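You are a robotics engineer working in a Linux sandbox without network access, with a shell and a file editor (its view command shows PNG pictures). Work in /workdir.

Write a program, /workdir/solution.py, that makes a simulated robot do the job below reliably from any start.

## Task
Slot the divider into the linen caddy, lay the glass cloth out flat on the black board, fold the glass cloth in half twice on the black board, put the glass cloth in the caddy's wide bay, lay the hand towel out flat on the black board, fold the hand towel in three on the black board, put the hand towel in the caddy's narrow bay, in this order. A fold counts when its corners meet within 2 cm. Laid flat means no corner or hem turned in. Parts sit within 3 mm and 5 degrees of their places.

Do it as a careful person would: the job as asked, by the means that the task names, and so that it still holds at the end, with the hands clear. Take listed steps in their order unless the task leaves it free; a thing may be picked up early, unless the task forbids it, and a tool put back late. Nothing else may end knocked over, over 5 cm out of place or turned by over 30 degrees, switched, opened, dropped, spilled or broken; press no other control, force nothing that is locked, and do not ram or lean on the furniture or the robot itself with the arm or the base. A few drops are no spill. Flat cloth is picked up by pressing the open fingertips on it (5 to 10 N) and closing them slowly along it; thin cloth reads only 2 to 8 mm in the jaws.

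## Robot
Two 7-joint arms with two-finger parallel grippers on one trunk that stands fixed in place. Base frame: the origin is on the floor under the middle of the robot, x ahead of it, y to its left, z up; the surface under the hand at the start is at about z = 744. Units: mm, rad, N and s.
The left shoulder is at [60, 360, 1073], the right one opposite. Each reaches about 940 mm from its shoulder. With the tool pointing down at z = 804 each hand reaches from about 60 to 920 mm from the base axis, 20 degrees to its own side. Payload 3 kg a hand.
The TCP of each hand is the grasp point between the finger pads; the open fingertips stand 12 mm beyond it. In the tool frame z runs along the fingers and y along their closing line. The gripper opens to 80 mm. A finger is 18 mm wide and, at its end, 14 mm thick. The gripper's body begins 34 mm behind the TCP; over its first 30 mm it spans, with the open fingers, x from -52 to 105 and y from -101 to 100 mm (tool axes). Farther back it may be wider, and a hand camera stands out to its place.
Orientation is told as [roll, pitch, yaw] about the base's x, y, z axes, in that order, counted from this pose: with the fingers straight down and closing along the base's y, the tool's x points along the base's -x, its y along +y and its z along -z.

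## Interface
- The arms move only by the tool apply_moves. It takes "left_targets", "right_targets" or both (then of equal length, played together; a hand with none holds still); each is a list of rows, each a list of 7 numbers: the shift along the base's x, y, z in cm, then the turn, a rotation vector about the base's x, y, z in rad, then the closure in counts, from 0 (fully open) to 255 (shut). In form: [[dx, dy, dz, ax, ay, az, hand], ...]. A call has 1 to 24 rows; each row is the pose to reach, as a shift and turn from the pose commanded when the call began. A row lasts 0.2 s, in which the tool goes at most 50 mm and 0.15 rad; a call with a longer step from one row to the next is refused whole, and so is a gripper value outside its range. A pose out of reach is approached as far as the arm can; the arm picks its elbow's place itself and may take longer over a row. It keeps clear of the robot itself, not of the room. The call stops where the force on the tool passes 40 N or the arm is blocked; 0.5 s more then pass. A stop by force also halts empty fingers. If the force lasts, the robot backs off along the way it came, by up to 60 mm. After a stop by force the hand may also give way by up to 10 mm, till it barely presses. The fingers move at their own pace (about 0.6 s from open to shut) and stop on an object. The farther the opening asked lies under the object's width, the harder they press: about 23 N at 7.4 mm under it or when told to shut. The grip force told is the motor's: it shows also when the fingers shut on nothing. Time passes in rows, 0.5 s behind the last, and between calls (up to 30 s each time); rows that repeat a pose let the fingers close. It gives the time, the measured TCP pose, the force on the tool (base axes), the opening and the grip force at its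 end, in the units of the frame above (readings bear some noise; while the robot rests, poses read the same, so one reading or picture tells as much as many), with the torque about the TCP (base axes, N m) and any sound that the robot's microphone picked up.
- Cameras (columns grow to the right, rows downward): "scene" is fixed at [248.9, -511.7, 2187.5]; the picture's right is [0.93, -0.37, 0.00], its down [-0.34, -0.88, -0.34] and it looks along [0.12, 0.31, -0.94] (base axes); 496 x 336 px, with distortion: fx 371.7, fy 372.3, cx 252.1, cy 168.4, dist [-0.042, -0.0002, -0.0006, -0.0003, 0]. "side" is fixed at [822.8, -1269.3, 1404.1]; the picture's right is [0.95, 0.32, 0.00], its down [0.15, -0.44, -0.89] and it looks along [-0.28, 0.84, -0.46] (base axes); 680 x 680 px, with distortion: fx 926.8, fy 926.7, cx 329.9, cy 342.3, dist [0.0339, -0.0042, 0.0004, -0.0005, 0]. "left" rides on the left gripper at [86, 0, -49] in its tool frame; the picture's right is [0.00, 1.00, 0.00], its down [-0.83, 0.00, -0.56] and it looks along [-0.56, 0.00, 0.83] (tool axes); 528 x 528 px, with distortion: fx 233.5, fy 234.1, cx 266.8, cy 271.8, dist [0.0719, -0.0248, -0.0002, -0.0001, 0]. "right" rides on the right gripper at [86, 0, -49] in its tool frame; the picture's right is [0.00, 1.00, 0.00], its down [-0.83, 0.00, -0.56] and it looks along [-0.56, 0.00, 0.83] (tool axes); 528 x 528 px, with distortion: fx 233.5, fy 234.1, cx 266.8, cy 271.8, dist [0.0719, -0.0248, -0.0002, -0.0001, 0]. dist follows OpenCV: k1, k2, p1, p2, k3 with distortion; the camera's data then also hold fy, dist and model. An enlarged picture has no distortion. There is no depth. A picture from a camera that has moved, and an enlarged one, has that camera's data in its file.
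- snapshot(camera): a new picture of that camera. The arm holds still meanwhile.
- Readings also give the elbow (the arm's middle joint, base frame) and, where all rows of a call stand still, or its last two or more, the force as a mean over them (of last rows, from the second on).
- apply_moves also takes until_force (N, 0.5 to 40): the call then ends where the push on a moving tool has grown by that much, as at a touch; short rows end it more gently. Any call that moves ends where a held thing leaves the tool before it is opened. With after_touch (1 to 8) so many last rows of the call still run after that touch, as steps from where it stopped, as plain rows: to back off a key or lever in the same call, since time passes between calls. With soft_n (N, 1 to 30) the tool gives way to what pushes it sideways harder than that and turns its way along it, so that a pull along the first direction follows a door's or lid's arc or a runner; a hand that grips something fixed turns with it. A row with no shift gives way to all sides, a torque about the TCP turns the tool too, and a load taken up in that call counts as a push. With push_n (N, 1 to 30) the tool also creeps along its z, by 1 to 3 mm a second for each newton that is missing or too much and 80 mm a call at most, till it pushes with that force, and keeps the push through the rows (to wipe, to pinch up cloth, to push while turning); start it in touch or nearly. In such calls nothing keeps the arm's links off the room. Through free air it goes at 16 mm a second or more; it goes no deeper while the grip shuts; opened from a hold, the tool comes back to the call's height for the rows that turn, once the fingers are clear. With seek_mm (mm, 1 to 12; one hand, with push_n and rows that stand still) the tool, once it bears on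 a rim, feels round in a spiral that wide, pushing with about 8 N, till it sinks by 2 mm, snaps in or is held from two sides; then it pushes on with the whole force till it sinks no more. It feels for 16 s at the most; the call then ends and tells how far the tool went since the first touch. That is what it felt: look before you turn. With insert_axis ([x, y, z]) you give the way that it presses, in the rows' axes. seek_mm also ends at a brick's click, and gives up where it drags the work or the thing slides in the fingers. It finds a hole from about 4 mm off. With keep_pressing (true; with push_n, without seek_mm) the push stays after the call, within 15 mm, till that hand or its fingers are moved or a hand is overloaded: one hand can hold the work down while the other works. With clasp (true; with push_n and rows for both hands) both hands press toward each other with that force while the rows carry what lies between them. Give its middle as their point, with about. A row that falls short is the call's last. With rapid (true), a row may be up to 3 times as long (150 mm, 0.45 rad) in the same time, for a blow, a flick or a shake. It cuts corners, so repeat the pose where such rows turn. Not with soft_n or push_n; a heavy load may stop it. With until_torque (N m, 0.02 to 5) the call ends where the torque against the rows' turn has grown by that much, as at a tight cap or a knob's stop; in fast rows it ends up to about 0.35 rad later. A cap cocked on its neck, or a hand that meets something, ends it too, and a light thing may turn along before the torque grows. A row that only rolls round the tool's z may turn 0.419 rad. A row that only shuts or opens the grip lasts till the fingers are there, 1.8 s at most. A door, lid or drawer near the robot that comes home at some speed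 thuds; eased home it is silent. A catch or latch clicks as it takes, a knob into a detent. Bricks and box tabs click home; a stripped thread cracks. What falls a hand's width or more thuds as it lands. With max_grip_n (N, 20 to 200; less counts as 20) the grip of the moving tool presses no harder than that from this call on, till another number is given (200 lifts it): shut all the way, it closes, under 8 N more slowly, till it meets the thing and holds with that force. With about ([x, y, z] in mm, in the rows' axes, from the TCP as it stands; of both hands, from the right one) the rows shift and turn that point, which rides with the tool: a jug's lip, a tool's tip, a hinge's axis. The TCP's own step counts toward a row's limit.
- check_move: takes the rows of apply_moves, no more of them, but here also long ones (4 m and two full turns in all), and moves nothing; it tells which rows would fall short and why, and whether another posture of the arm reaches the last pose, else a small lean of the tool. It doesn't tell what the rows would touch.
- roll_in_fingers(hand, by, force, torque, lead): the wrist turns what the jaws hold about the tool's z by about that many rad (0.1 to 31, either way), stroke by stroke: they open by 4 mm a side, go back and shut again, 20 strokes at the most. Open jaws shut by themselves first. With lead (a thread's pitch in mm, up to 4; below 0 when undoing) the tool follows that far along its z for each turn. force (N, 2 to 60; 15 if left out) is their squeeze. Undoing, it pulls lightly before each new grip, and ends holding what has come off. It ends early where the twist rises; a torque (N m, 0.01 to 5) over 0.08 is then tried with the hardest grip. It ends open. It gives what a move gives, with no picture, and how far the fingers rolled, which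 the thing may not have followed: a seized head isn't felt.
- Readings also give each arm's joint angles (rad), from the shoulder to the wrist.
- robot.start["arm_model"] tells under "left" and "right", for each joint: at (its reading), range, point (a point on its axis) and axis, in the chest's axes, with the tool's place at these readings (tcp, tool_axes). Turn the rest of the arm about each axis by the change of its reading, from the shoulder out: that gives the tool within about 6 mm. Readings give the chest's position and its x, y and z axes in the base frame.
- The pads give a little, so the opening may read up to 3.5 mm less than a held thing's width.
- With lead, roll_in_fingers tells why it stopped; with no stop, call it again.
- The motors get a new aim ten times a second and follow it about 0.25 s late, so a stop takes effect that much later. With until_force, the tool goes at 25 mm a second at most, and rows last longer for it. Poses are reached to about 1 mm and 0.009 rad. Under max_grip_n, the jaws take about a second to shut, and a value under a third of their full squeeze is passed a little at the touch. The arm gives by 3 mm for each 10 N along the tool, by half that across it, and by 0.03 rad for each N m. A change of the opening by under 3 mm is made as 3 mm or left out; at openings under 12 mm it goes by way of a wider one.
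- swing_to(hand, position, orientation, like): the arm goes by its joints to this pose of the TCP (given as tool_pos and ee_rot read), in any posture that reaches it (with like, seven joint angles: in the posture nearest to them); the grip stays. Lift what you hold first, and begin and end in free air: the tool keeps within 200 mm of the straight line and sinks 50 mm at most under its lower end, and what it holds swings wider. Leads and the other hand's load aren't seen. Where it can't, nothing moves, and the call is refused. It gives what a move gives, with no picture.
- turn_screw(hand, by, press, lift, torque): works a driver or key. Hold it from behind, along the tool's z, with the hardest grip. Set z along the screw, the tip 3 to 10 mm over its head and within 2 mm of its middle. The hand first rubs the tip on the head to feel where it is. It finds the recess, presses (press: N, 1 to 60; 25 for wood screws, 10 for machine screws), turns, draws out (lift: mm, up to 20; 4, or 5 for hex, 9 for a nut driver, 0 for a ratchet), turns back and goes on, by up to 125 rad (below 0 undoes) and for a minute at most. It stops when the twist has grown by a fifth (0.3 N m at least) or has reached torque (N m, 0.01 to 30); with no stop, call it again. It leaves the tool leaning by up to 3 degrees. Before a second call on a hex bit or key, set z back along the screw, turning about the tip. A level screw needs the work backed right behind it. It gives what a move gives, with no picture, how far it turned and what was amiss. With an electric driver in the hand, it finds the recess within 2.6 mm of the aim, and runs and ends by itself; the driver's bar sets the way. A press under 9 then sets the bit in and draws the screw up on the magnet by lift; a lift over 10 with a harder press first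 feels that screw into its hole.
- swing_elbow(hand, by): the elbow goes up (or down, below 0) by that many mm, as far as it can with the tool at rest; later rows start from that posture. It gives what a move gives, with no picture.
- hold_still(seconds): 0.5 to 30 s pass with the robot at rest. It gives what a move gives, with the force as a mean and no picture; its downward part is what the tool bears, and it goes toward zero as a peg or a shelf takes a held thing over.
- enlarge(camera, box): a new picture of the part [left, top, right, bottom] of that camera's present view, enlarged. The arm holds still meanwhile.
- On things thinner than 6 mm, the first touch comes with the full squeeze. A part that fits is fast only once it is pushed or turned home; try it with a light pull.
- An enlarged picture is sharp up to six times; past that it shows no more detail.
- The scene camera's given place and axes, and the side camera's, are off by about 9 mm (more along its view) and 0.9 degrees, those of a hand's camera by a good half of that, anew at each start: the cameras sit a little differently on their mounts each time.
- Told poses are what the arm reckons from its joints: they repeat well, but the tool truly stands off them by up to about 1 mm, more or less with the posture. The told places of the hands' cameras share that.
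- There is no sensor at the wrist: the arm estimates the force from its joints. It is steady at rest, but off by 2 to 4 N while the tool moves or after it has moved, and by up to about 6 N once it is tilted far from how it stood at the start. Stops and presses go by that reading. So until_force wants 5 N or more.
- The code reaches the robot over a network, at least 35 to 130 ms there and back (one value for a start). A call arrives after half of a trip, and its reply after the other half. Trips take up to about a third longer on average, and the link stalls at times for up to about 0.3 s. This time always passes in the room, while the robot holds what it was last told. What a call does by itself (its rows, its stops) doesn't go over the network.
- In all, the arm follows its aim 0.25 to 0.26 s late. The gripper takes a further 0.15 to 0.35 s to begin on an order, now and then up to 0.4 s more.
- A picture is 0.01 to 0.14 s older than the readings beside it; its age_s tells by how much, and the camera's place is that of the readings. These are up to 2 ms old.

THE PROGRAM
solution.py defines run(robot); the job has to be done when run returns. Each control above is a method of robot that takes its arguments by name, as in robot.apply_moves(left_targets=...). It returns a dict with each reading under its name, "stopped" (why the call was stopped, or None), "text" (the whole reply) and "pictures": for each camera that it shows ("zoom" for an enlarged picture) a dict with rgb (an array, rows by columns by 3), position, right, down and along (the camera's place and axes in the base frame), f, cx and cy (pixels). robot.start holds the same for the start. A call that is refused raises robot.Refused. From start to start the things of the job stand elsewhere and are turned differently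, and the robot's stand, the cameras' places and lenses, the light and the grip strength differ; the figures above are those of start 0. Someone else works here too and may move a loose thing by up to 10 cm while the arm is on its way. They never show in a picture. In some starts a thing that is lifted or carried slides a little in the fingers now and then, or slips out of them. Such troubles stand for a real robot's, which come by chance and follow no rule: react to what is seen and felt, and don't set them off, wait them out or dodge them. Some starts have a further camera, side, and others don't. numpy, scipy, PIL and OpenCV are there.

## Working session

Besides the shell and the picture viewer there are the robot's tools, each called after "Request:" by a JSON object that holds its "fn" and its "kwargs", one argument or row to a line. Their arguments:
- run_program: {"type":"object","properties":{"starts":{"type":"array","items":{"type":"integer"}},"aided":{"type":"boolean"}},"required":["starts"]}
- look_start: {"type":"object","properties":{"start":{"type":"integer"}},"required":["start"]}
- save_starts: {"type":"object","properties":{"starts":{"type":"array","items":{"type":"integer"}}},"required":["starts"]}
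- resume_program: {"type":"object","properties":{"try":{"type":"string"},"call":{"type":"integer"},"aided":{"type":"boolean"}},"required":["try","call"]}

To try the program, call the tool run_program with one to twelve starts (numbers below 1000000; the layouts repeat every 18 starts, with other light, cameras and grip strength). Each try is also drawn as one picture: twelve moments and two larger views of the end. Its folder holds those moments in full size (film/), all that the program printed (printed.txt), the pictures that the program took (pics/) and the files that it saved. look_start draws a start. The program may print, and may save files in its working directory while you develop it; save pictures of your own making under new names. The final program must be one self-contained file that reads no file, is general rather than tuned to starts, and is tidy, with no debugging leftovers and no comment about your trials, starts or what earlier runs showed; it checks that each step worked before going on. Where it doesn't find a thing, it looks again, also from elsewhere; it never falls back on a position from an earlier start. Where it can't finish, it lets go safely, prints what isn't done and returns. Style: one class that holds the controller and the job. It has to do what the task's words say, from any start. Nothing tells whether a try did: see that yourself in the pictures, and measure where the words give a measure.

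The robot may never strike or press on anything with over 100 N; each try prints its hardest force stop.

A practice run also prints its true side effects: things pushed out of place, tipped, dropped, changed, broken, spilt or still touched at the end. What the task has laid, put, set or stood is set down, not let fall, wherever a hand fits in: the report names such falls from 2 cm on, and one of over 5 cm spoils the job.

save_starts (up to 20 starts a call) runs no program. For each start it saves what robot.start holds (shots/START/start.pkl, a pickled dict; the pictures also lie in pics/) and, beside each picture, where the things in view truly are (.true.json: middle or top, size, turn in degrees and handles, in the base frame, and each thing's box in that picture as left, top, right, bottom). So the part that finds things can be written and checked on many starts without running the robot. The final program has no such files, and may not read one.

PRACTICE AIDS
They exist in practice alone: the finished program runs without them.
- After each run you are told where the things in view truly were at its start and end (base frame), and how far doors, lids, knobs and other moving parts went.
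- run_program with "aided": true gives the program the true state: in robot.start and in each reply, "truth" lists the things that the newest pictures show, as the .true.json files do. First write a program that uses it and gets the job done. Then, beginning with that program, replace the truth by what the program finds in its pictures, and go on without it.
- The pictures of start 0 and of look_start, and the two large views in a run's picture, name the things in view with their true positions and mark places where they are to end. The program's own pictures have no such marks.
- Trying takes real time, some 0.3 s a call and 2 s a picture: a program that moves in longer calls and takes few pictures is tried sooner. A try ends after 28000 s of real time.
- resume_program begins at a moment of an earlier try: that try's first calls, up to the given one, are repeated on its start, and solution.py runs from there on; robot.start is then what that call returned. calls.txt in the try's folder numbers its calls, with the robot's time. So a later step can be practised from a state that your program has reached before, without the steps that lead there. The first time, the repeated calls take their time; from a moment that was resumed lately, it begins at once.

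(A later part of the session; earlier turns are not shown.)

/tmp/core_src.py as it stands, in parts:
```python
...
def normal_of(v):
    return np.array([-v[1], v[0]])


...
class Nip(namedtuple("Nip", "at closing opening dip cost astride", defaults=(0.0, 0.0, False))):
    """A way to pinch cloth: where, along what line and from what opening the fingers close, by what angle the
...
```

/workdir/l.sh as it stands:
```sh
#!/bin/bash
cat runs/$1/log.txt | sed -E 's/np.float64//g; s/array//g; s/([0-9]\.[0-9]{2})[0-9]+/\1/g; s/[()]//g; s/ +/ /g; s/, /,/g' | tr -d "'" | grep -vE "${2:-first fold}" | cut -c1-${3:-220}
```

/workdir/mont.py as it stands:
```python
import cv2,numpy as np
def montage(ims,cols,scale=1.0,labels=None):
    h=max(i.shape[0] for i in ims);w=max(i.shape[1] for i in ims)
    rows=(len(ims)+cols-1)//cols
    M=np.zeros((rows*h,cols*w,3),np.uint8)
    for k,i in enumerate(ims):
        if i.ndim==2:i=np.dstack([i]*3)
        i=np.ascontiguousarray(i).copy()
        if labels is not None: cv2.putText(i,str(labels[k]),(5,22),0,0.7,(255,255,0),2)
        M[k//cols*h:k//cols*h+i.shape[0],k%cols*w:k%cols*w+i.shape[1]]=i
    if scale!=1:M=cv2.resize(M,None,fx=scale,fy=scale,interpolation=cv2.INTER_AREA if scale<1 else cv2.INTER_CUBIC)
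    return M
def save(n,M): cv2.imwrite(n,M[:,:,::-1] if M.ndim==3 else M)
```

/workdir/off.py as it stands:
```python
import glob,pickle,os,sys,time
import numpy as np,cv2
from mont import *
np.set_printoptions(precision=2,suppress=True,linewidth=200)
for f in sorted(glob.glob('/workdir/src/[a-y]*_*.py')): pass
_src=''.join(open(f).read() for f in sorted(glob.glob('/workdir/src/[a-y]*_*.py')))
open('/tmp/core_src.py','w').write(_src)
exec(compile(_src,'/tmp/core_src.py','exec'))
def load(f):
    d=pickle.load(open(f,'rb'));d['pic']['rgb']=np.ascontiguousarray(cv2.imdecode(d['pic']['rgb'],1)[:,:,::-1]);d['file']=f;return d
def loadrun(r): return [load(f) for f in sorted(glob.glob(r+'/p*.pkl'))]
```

View /workdir/view/a.png

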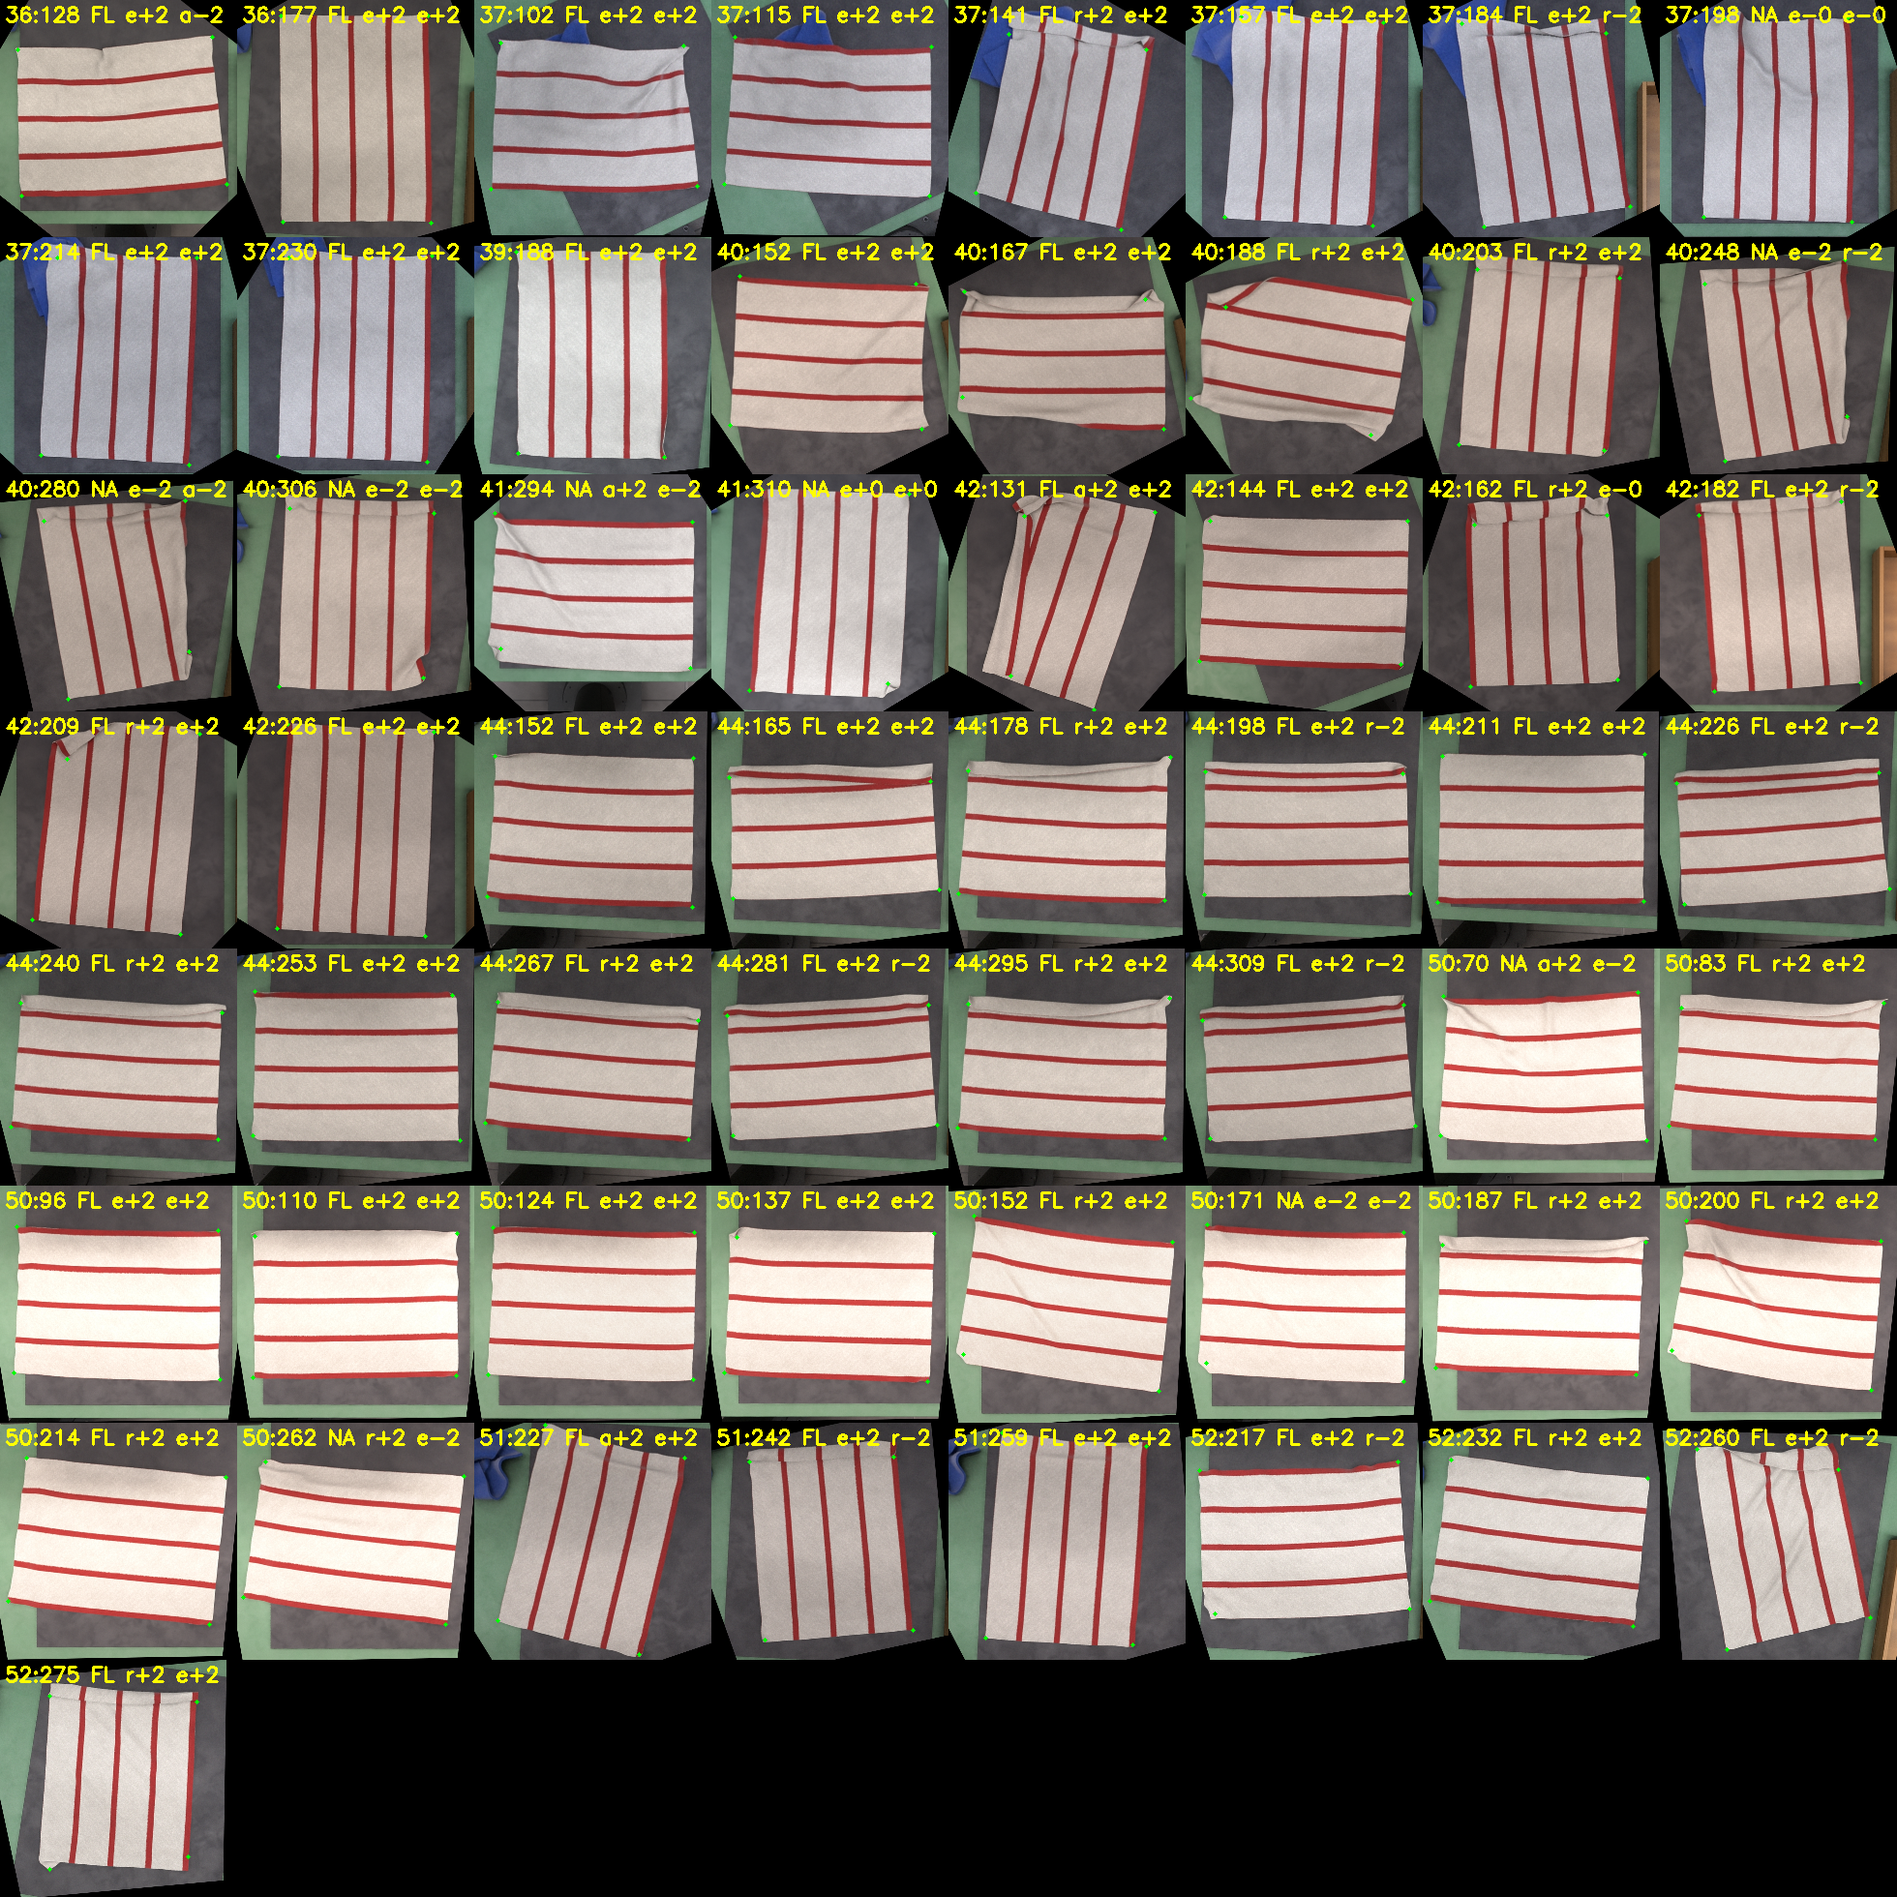

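```bash
cd /workdir; cat > f2.py <<'E'
from off import *
import re
for run in sorted(glob.glob('runs/'+sys.argv[1])):
    for f in sorted(glob.glob(run+'/d*_measured.pkl')):
        d=pickle.load(open(f,'rb'))
        if d.get('layers')!=4 or not d['truth']: continue
        C=np.array(d['truth']['own_corners']);D=np.linalg.norm(C[:,None]-C,axis=2)
        print(run[5:],d['n'],'max %.0f'%D.max(),(C-[*C[:,:2].mean(0),744]).round().astype(int).tolist())
E
python3 f2.py '0[3-8]*'; cat me.py; ls runs | sed 's/_start/:/' | tr '\n' ' ' | tail -c 900
```

```text
049_start27 59 max 53 [[-25, 14, 1], [7, -2, 7], [19, -16, 6], [-1, 4, 1]]
051_start27 58 max 124 [[27, 34, 1], [-62, 52, 8], [13, -46, 1], [22, -40, 1]]
052_start27 20 max 48 [[15, -7, 1], [-9, 13, 7], [-18, 15, 13], [12, -21, 1]]
053_start27 20 max 23 [[0, -5, 5], [2, 3, 1], [-4, 10, 1], [2, -8, 14]]
054_start27 20 max 55 [[8, -13, 1], [-15, 20, 8], [-14, 15, 24], [21, -21, 1]]
055_start27 20 max 46 [[14, -20, 1], [-6, 22, 7], [-10, 14, 10], [2, -16, 1]]
056_start27 20 max 99 [[20, -42, 1], [-24, 44, 8], [-16, 44, 12], [20, -44, 2]]
071_start27 51 max 32 [[-14, 2, 20], [16, -5, 9], [4, -9, 2], [-6, 11, 17]]
078_start27 61 max 30 [[8, -1, 4], [-4, 2, 6], [-16, -3, 14], [12, 2, 3]]
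080_start27 45 max 296 [[51, -85, 6], [1, 8, 3], [-108, 162, 2], [57, -84, 3]]
081_start36 250 max 274 [[16, -72, 1], [-42, 196, 3], [0, -68, 35], [26, -56, 7]]
081_start37 286 max 261 [[-54, -39, 4], [-48, -41, 20], [151, 123, 1], [-48, -42, 1]]
081_start39 245 max 26 [[8, 1, 19], [2, 0, 27], [-14, 2, 29], [4, -4, 10]]
081_start42 282 max 239 [[-175, 0, 1], [64, 2, 4], [64, 6, 4], [47, -8, 17]]
081_start51 342 max 49 [[16, 0, 2], [-21, 15, 21], [-11, -4, 18], [15, -12, 2]]
from off import *
# me.py cols size runglob [tag]: the picture before each dbg tag, with true corners
ims=[];lab=[];S=int(sys.argv[2]);tags=(sys.argv[4] if len(sys.argv)>4 else 'measured').split(',')
if os.path.exists("view/a.png"): os.remove("view/a.png")
for run in sorted(glob.glob('runs/'+sys.argv[3])):
    last=None
    for f in sorted(sum((glob.glob(run+'/d*_%s.pkl'%t) for t in tags),[])):
        d=pickle.load(open(f,'rb'))
        if len(sys.argv)>5 and not eval(sys.argv[5],dict(d,name=d['truth']['name'],last=last,np=np)): last=d;continue
        last=d
        p=load([g for g in sorted(glob.glob(run+'/p*.pkl')) if int(g[-8:-4])<=d['n']][-1]);v=View(p['pic'],p['extra']['mount'].get(p['cam']))
        im=p['pic']['rgb'];k=S/max(im.shape);im=cv2.resize(im,None,fx=k,fy=k,interpolation=cv2.INTER_AREA)
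        for c in np.array(d['truth']['own_corners']): cv2.circle(im,tuple((v.pixels(c[:2],c[2])*k).round().astype(int).tolist()),2,(0,255,0),-1)
        ims.append(im);lab.append('%s:%d'%(run.split('start')[-1],d['n']))
save('view/a.png',montage(ims,int(sys.argv[1]),1,lab));print(len(ims))
 006:14 006:17 006:2 006:3 006:4 006:5 006:6 006:7 006:8 006:9 007:1 008:1 009:1 010:0 010:1 010:14 010:3 011:1 012:0 012:1 012:10 012:14 012:15 012:16 012:2 012:3 012:4 012:5 012:6 012:8 013:6 014:6 015:6 016:6 017:6 018:6 019:6 020:8 021:0 022:18 022:19 022:21 022:22 022:23 022:24 022:26 022:27 022:28 022:32 022:33 022:34 023:27 024:27 025:27 026:27 027:27 028:27 029:27 030:27 031:27 032:27 033:27 034:27 035:27 036:27 037:27 038:27 039:27 040:27 041:27 042:19 043:19 044:19 045:27 046:27 047:27 048:27 049:27 050:19 051:27 052:27 053:27 054:27 055:27 056:27 057:27 058:27 059:27 060:27 061:27 062:27 063:27 064:27 065:27 066:27 067:27 068:27 069:27 070:27 071:27 072:27 073:27 074:27 075:27 076:27 077:27 078:27 079:19 080:27 081:36 081:37 081:39 081:40 081:41 081:42 081:44 081:46 081:47 081:50 081:51 081:52 082:36 082:37 082:39 082:40 082:41 082:42 082:44 082:46 082:47 082:50 082:51 082:52 
```

```bash
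cd /workdir; python3 me.py 4 450 '0[4-8]*' measured 'locals().get("layers")==4'
```

```text
15
```

View /workdir/view/a.png

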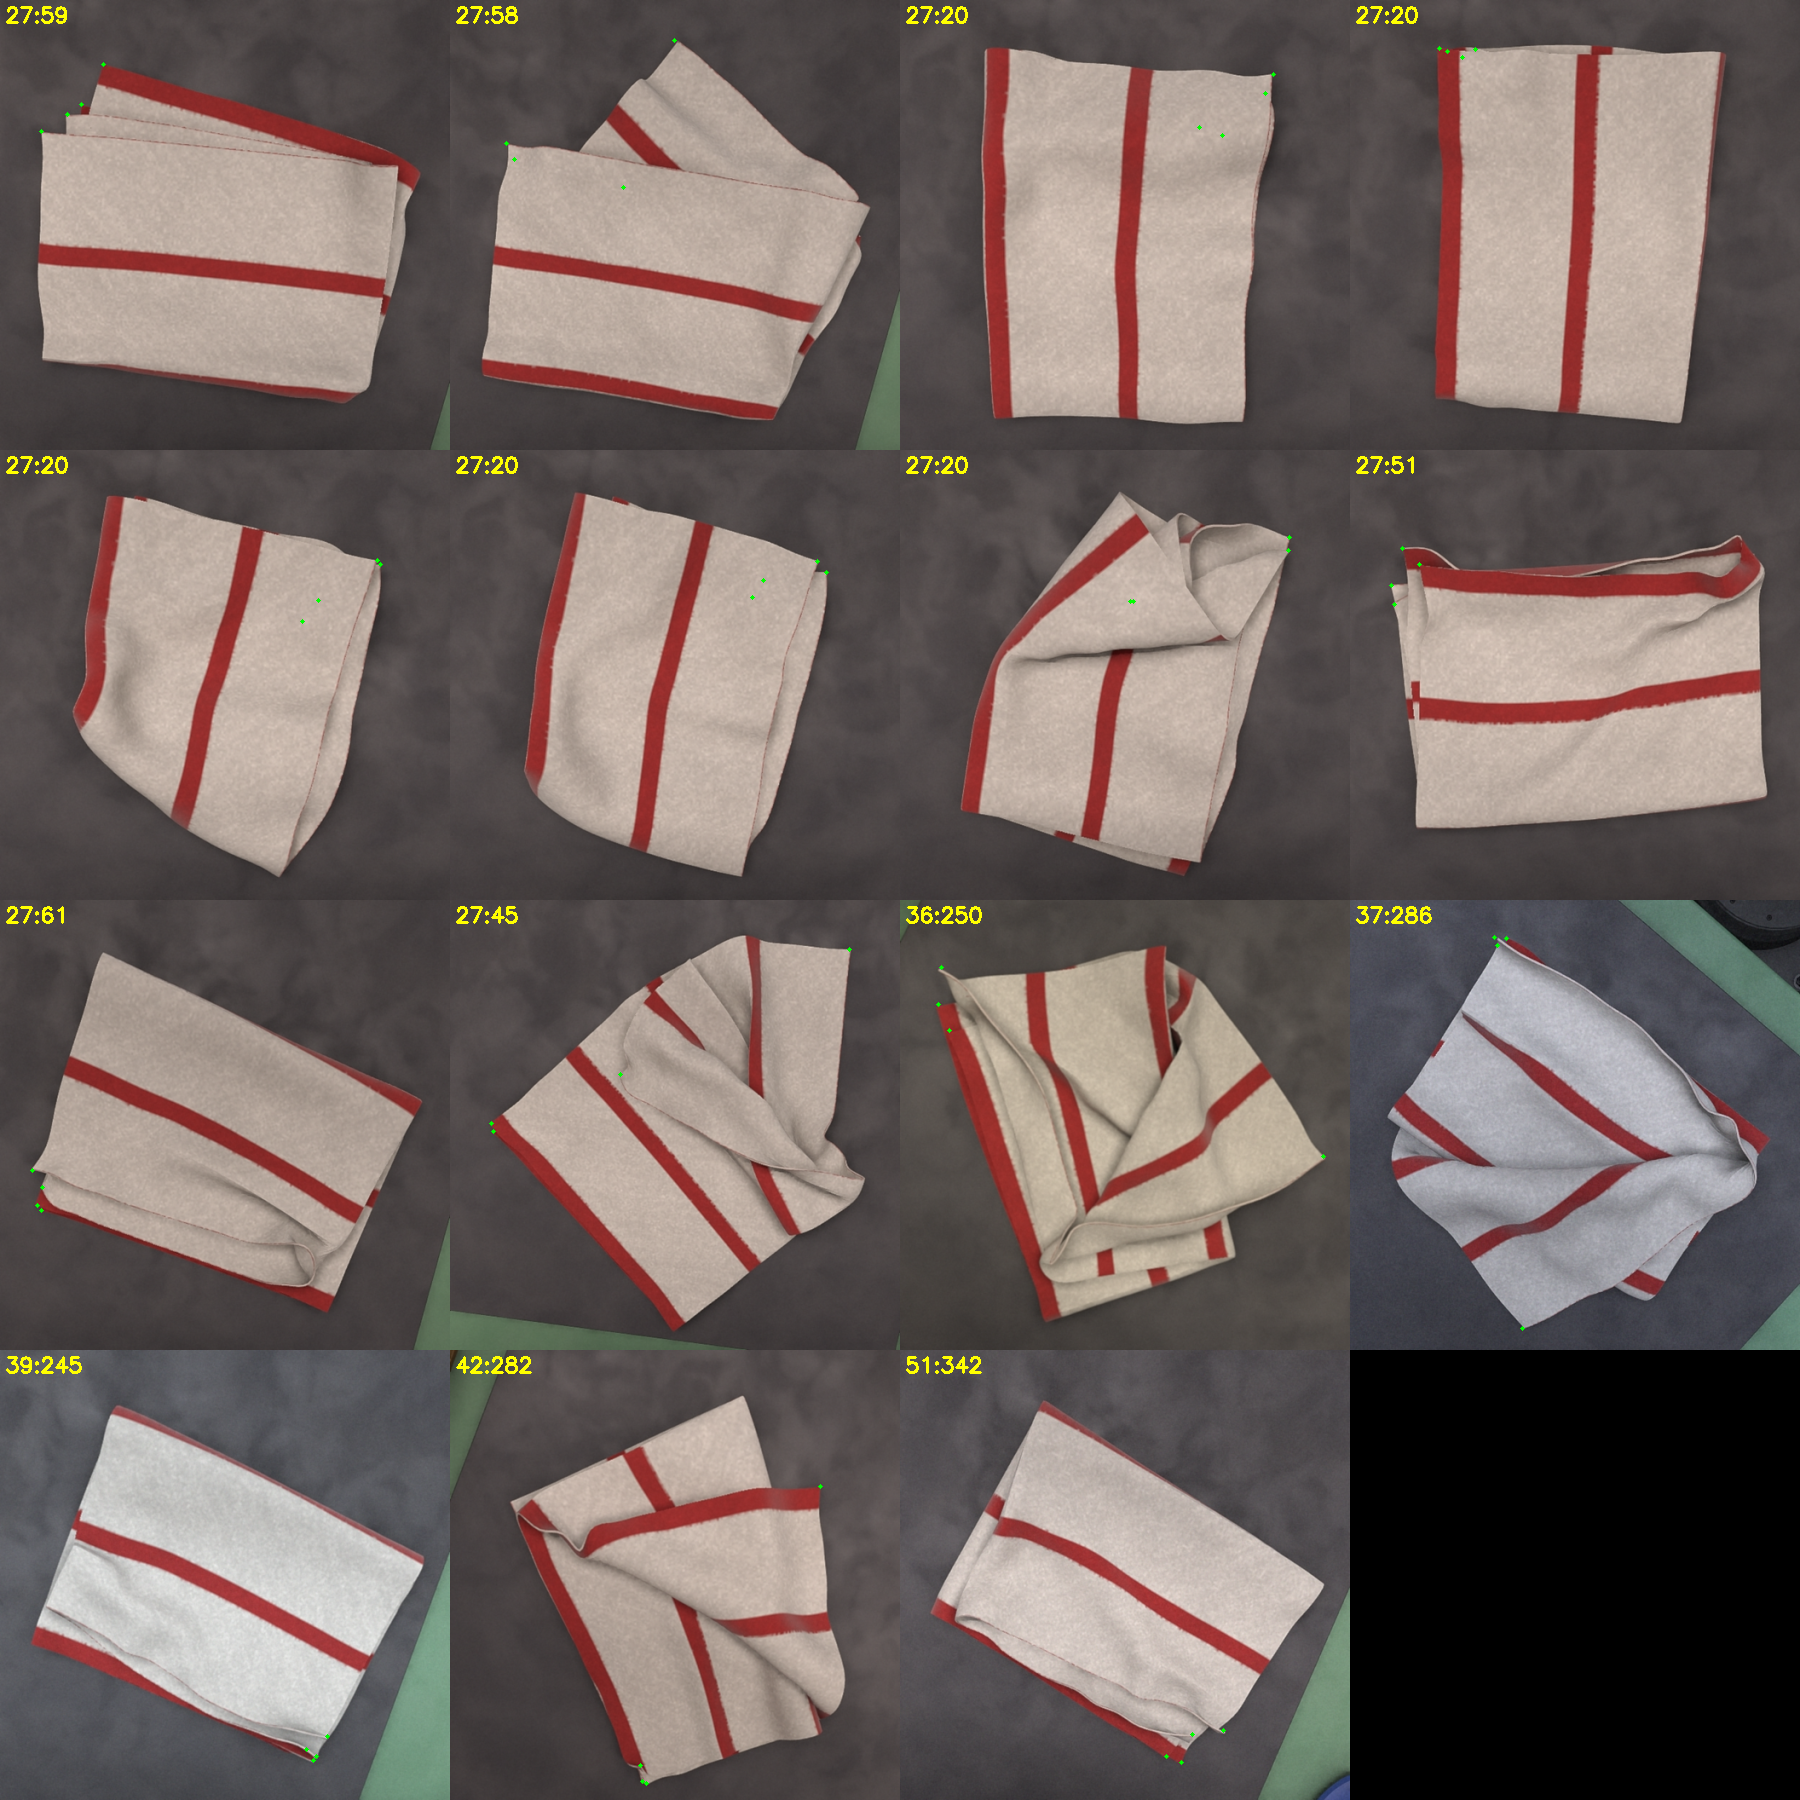

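```bash
cd /workdir; ls src_b63; cat src_b63/g_*.py | cut -c1-200 | head -150
```

```text
a_head.py
b1_view.py
b2_cloth.py
c_motion.py
d_look.py
d_z_divider.py
dev.py
e_pinch.py
f_spread.py
g_fold.py
h_stow.py
i_job.py
z_run.py

    # ------------------------------------------------------------------ folding

    def measure(self, cloth, frame, layers):
        """The outline and the corners of a folded cloth that should have the size of a footprint and lie about there."""
        outline = self.find_cloth(cloth, frame.middle, 380.0, layers)
        corners, blunt = outline.corners(frame.yaw)
        errors = side_lengths(corners) - np.tile(frame.size, 2)
        self.dbg("measured", outline=outline.points, layers=layers, size=frame.size, errors=errors, blunt=blunt, strays=outline.strays(corners), corners=corners.round().tolist())
        if np.abs(errors * (2, 1, 2, 1)).max() > self.leeway or outline.strays(corners) > self.leeway * 0.4:
            raise Trouble("the %s isn't folded true" % cloth.name)
        return outline, corners

    def approach(self, cloth, outline, plan, wary):
        """Take the hands over their nips; if wary, False where the cloth no longer lies within its outline."""
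        if self.travel(self.over(plan.nips, plan.poses, 135)):
            return False
        shown = np.concatenate([outline.edges_shown(self.picture(hand), cloth) for hand in plan.nips])
        self.dbg("pair", shown=np.mean(shown), count=len(shown), nips={h: tuple(n) for h, n in plan.nips.items()})
        return not wary or np.sum(~shown) <= 0.2 * len(shown)

    def shove(self, cloth, frame, layers, middle, plan_next):
        """Slide a folded cloth to a place on the board, turned as best suits the next step; returns its footprint."""
        best = np.inf, None
        for swing in sorted(np.arange(4, -5, -1) * 0.43, key=abs):
            goal = Frame(middle, frame.yaw + swing, frame.size)
            if 0.2 * abs(swing) < best[0] and self.board.outside(goal.corners()).max() < -8:
                plans = [plan_next(goal._replace(yaw=goal.yaw + play)) for play in (-0.15, 0.15)]
                cost = 0.2 * abs(swing) + max(plan.cost if plan else np.inf for plan in plans)
                best = (cost, goal) if cost < best[0] - 0.05 else best
        if best[1] is None:
            raise Trouble("the %s can't be brought within reach" % cloth.name)
        self.slide(frame, best[1], layers * cloth.layer / 2)
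        return best[1]

    def plan_fold(self, cloth, corners, layers):
        """How to fold a cloth across the side between its first two corners, into so many layers; or None.

        Both hands pinch up the line of the fold, and the cloth hangs from it. The part that is laid down
        underneath has the longer way round, so it is given a little more.
        """
        length, width = Frame.through(corners).size
        depth = length * (2 / 3 if cloth is HAND_TOWEL and layers == 2 else 1 / 2)
        share, dip = (depth + self.more + 0.5 * loft(cloth, layers) * (layers != 3)) / length, layers % 2 * cloth.layer / 100
        place, options = self.plan_place(depth, width, True), []
        for ring in (corners, np.roll(corners, 2, axis=0)):
            right, left = ring[1:3] + share * (ring[::3] - ring[1:3])
            across, closing = unit(left - right), Frame.through(corners).axes[0]
            if abs(wrap(angle_of(across) - 1.25)) < 1.7:
                nips = {h: Nip(end - SIDE[h] * CREASE_INSET * across, closing, 70.0, dip) for h, end in zip(HANDS, (left, right))}
                for cost, poses in self.pinch_stances(nips, layers / 2 * cloth.layer):
                    up, down, awkward = self.plan_hang(poses, 2.0, place, loft(cloth, layers))
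                    options.append(Hang(cost + awkward + max(60 - self.arm_gap(poses), 0) / 40, (), nips, poses, up, down, place))
        return min((plan for plan in options if plan.cost < 2.5), key=lambda plan: plan.cost, default=None)

    def fold(self, cloth, outline, plan, wary):
        """Pinch up the line of a fold and lay the cloth down folded; False if it hasn't been taken up."""
        if not (self.approach(cloth, outline, plan, wary) and self.pinch(plan.nips, plan.poses, 6.0, 30 * UP)):
            return False
        self.hang_out(cloth, plan)
        return True

    def fold_again(self, cloth, sheet):
        """Make the second fold of a cloth that lies about a footprint, its crease ahead.

        Returns the packet's footprint, with its first side leading to an end that has only hems.
        """
        for attempt in range(7):
            outline, corners = self.measure(cloth, sheet, 2)
            sheet = Frame.through(corners)._replace(size=sheet.size)
            corners = np.roll(corners, int(cloth is GLASS_CLOTH), axis=0)
            plan = self.plan_fold(cloth, corners, cloth.layers) if self.board.outside(corners).max() < 15 else None
            self.log("second fold", plan and plan.cost)
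            if plan is None or plan.cost > 1.0 + attempt:
                lying = Frame.through(corners)
                goal = self.shove(cloth, lying, 2, self.plan_place(*lying.size + 40, True).middle,
                                  lambda frame: self.plan_fold(cloth, frame.corners(), cloth.layers))
                sheet = Frame(goal.middle, sheet.yaw + goal.yaw - lying.yaw, sheet.size)
            elif self.fold(cloth, outline, plan, attempt < 4):
                crease = np.sign((plan.nips["left"].at - plan.nips["right"].at) @ sheet.axes[0])
                return plan.place.facing(plan.place.yaw - crease * np.pi / 2)
        raise Trouble("the %s can't be taken up for its second fold" % cloth.name)
```

```bash
cd /workdir; python3 me.py 6 300 '0[4-7]*' measured 'locals().get("layers")!=4 and (last is None or np.abs(np.array(last["truth"]["own_corners"])-truth["own_corners"]).max()>5)'; for r in 049 051 052 053 054 055 056; do echo $r; grep -h "pinched\|lifted" runs/${r}_*/log.txt | sed 's/np.float64//g' | cut -c1-170; done
```

```text
18
049
[14 266|52] pinched [('left', False, (1.7003899963195863), 3.1, 5.4, (9.3)), ('right', False, (1.8000479999359413), 3.5, 7.6, (9.5))]
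[15 267|60] lifted [3.1, 3.5]
[43 314|270] pinched [('left', False, (2.300347997436006), 8.0, 33.3, (10.2)), ('right', False, (2.8003899963194954), 4.2, 13.8, (8.4))]
[44 315|277] lifted [6.3, 3.8]
051
[14 276|119] pinched [('left', False, (1.8000239999919359), 3.5, 5.1, (6.9)), ('right', False, (1.800119999672006), 3.5, 5.4, (8.0))]
[15 277|128] lifted [2.4, 3.5]
[42 328|361] pinched [('left', False, (2.400443994812008), 3.1, 41.4, (8.4)), ('right', False, (2.60053999449201), 10.5, 39.0, (8.5))]
[43 329|371] lifted [3.1, 10.1]
052
[7 294|33] pinched [('right', False, (2.300119999672006), 4.2, 40.3, (6.9))]
[8 295|39] lifted [3.8]
053
[7 294|33] pinched [('right', False, (2.3001499996875054), 4.2, 37.6, (7.4))]
[8 295|39] lifted [4.2]
054
[7 293|30] pinched [('right', False, (2.800581992703542), 7.0, 26.0, (8.6))]
[8 294|36] lifted [3.8]
055
[7 292|34] pinched [('right', False, (2.5005099957395487), 7.0, 27.0, (8.2))]
[8 293|41] lifted [3.8]
056
[7 293|31] pinched [('right', False, (2.3001079996759017), 8.4, 41.9, (7.0))]
[8 294|35] lifted [8.0]
```

View /workdir/view/a.png

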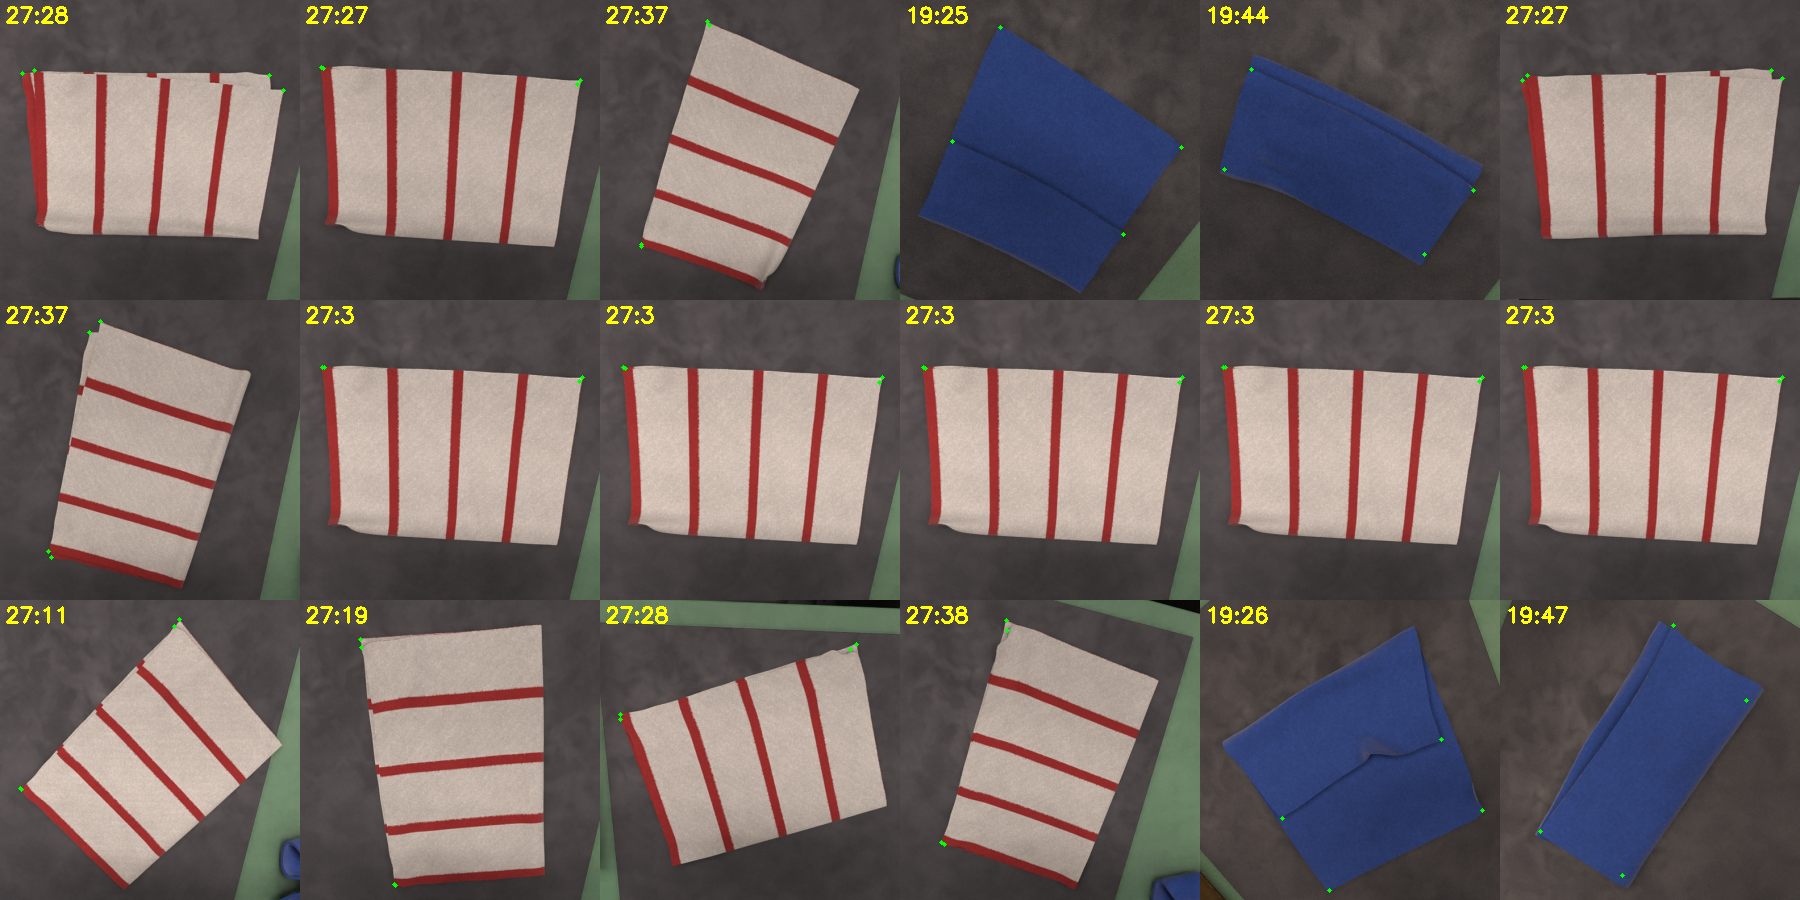

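```bash
cd /workdir; cat calls.py; cat > nt.py <<'E'
from off import *
import re
# nt.py runglob filter : where the true corners near each edge nip are (inward of nip centre / aside / up) through the pinch
def parse(run):
    out={}
    for b in open(run+'/texts.txt').read().split('\n# '):
        try: n=int(b.lstrip('# ').split()[0])
        except ValueError: continue
        d={'head':b.split('\n')[0]}
        for k,v in re.findall(r'^ ?(\w+): (\[[^\n]*\]|-?[\d.]+)$',b,re.M): d[k]=np.array(eval(v))
        for k,v in re.findall(r'^T (glass cloth|hand towel) (.*)$',b,re.M): d[k]=np.array(eval(v))
        out[n]=d
    return out
if __name__=='__main__':
  for run in sorted(glob.glob('runs/'+sys.argv[1])):
    T=parse(run)
    for f in sorted(glob.glob(run+'/d*_pair.pkl')):
        d=pickle.load(open(f,'rb'));n=d['n'];name=d['truth']['name'];ks=[m for m in range(n+1,n+7) if m in T and 'push_n' in T[m]['head']]
        if not ks or ks[0]+2 not in T: continue
        k=ks[0]
        for h,t in d['nips'].items():
            nip=Nip(*t);C=T[k-1][name];ids=[i for i in np.argsort(C[:,2]) if np.linalg.norm(C[i,:2]-nip.at)<50];fold='shown' in d;w=T[k+1][h+'_width']
            if nip.dip>0 and ids and eval(sys.argv[2]):
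                print(run[5:],n,h[0],'z%.1f'%(T[k][h+'_tool_pos'][2]-756),'w',*[T[m][h+'_width'] for m in(k,k+1,k+2)],'|',' || '.join(' '.join('%.0f/%.0f/%.0f'%((T[m][name][i,:2]-nip.at)@nip.closing,(T[m][name][i,:2]-nip.at)@normal_of(nip.closing),T[m][name][i,2]-744) for m in range(k-1,k+3)) for i in ids))
E
python3 nt.py '0[5-8]*' 'fold and len(ids)>1'; echo; python3 nt.py '081*' 'w<.4'
```

```text
import re,ast,glob,numpy as np
def calls(run):
    out=[]
    for blk in open(run+'/texts.txt').read().split('\n# '):
        L=blk.lstrip('# ').split('\n');h=L[0].split(' ',2);d=dict(n=int(h[0]),name=h[1],text=blk)
        try:d['args']=ast.literal_eval(re.sub(r'np\.\w+\(([^)]*)\)',r'\1',h[2].strip()))
        except Exception:d['args']={}
        for l in L[1:]:
            l=l.strip()
            if l.startswith('T '):
                k=l.index('[');d[l[2:k].strip()]=np.array(ast.literal_eval(l[k:]));continue
            if ': ' in l:
                k,v=l.split(': ',1)
                try:d[k]=np.array(ast.literal_eval(v))
                except Exception:d[k]=v
        d['stop']='stopped in' in blk
        out.append(d)
    return out
071_start27 22 r z2.5 w 2.4 2.4 2.4 | -7/18/3 -2/9/9 8/9/31 32/9/54 || -6/16/5 -1/9/10 9/8/31 33/10/55
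078_start27 41 r z2.4 w 3.1 3.1 3.1 | -13/-19/1 0/-8/15 7/-8/40 34/-7/61 || -1/-12/11 1/-13/16 8/-13/41 34/-12/62
080_start27 19 r z2.6 w 2.1 2.1 2.1 | -13/-17/1 -27/-5/1 -28/-4/1 -28/-4/1 || -1/-10/11 0/-3/16 0/-3/16 0/-3/16
081_start36 227 r z3.1 w 2.3 2.3 2.3 | -8/-17/1 -12/-10/1 -30/-5/1 -31/8/1 || -7/-10/14 -0/-8/9 8/-10/33 34/-9/55
081_start37 264 r z3.3 w 2.5 2.5 2.5 | -11/18/1 -0/13/1 9/15/22 35/16/46 || -23/0/1 -14/-4/1 -35/-9/1 -39/-18/1
081_start39 223 l z3.2 w 5.6 5.6 5.6 | -14/16/1 -1/15/1 6/16/25 33/16/45 || -10/16/6 -1/14/6 6/16/30 33/15/51
081_start42 258 l z5.1 w 1.8 1.8 1.8 | -8/16/1 -22/10/3 -29/3/1 -27/-8/1 || -9/10/3 1/-6/2 8/-6/26 33/-5/46
081_start51 294 l z3.8 w 2.3 2.3 2.3 | -10/15/1 -27/13/1 -28/13/1 -29/15/1 || -11/8/7 -1/5/2 7/5/26 -5/7/8
081_start51 306 l z4.0 w 0.0 0.0 0.0 | -8/-15/1 -3/-15/0 -17/-2/1 -18/-7/1 || -4/-11/3 -1/-8/1 -19/10/2 -21/5/2
081_start51 320 l z3.7 w 2.9 2.9 2.9 | -13/17/1 1/16/2 8/17/25 34/18/46 || 8/9/4 1/2/2 9/3/26 34/3/47

081_start36 98 l z1.8 w 39.5 0.0 0.0 | -8/11/1 -8/10/1 -2/3/0 -23/-1/1
081_start36 128 l z3.1 w 0.0 0.0 0.0 | -6/-9/1 -9/-3/0 -26/6/1 -26/6/1
081_start36 180 r z1.7 w 0.0 0.0 0.0 | -1/13/1 -9/6/0 -19/3/1 -19/3/1
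081_start37 115 l z-2.4 w 1.8 0.0 0.0 | -3/14/-2 2/10/-3 -29/-5/-2 -29/-5/-2
081_start39 59 l z1.1 w 39.8 0.0 0.0 | -5/13/1 -5/12/1 -0/11/0 -11/14/1
081_start39 100 r z2.0 w 0.0 0.0 60.0 | -5/13/1 -3/11/0 -9/9/1 -9/9/1
081_start40 59 l z1.4 w 39.8 0.0 0.0 | -6/-15/-3 -6/-14/3 -28/-9/-1 -24/-8/-1
081_start40 70 l z-2.2 w 0.0 0.0 0.0 | -6/-13/-1 -0/-9/-4 -0/-9/-3 -0/-9/-3
081_start40 101 r z3.6 w 39.8 0.0 0.0 | -4/-11/5 -4/-12/4 -4/-12/2 -5/-5/2
081_start41 105 l z-2.7 w 0.0 0.0 0.0 | -9/-16/-3 -11/-18/-3 -9/-18/-3 -9/-18/-3
081_start41 115 l z-2.5 w 0.0 0.0 0.0 | -9/-14/-3 -24/-7/-3 -21/-2/-3 -21/-2/-3
081_start41 176 l z0.5 w 0.0 0.0 59.5 | -7/-12/-2 -7/-13/-3 -7/-12/-3 -7/-12/-3
081_start41 185 l z1.0 w 0.0 0.0 59.5 | -7/-11/-3 -7/-11/-3 -7/-11/-2 -7/-11/-2
081_start41 226 l z1.1 w 0.0 0.0 60.2 | -8/-13/-3 -8/-13/-3 -8/-13/-3 -8/-13/-3
081_start42 102 l z2.1 w 40.0 0.0 0.0 | -7/12/1 -7/10/1 -1/10/0 -15/2/1
081_start42 182 r z2.6 w 0.0 0.0 0.0 | -4/-13/3 -2/-13/1 -14/-7/1 -13/-8/1
081_start46 107 r z2.1 w 0.0 0.0 0.0 | -5/-11/1 -5/-10/1 -6/-10/1 -6/-9/1
081_start46 118 r z2.0 w 0.0 0.0 0.0 | -6/-11/1 -5/-11/0 -4/-11/1 -4/-11/1
081_start46 153 r z4.4 w 39.4 0.0 0.0 | -5/11/1 -5/11/1 -5/9/1 -7/3/1
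081_start46 168 r z2.1 w 40.0 0.0 0.0 | -7/-12/1 -8/-12/1 -1/-11/1 -14/-3/1
081_start46 183 l z2.3 w 0.0 0.0 60.3 | -7/12/1 -7/12/1 -7/12/1 -7/12/1
081_start46 196 r z2.2 w 0.0 0.0 59.7 | -5/12/1 -3/12/0 -4/12/1 -4/12/1
081_start46 225 r z3.7 w 40.0 0.0 0.0 | -10/-9/1 -10/-5/1 -13/-2/1 -22/12/1
081_start46 272 l z3.7 w 40.0 0.0 0.0 | -3/12/1 -5/11/1 -2/7/1 -11/-1/1
081_start46 287 r z2.6 w 40.0 0.0 0.0 | -4/11/1 -4/10/1 -4/9/1 -8/5/1
081_start46 313 l z4.2 w 39.7 0.0 0.0 | -2/4/15 -3/9/7 -3/10/3 -3/7/11
081_start46 324 l z2.7 w 40.0 0.0 0.0 | -2/8/11 -2/11/5 -3/11/1 -4/2/12
081_start50 214 l z-0.5 w 0.0 0.0 0.0 | -5/9/8 -9/-1/-2 -17/-6/8 -18/-5/6
081_start51 149 r z2.0 w 0.0 0.0 0.0 | 3/11/9 -10/13/0 -5/15/2 -3/14/2
081_start51 306 l z4.0 w 0.0 0.0 0.0 | -8/-15/1 -3/-15/0 -17/-2/1 -18/-7/1 || -4/-11/3 -1/-8/1 -19/10/2 -21/5/2
081_start52 192 r z1.4 w 0.0 0.0 0.0 | -6/-8/2 -4/-2/0 -19/-7/2 -19/-7/2
081_start52 232 r z1.8 w 0.0 0.0 0.0 | -7/-11/1 -5/-10/0 -13/-4/1 -13/-4/1
081_start52 275 r z2.7 w 0.0 0.0 0.0 | 24/-11/3 15/-11/1 12/-1/4 11/-3/3
```

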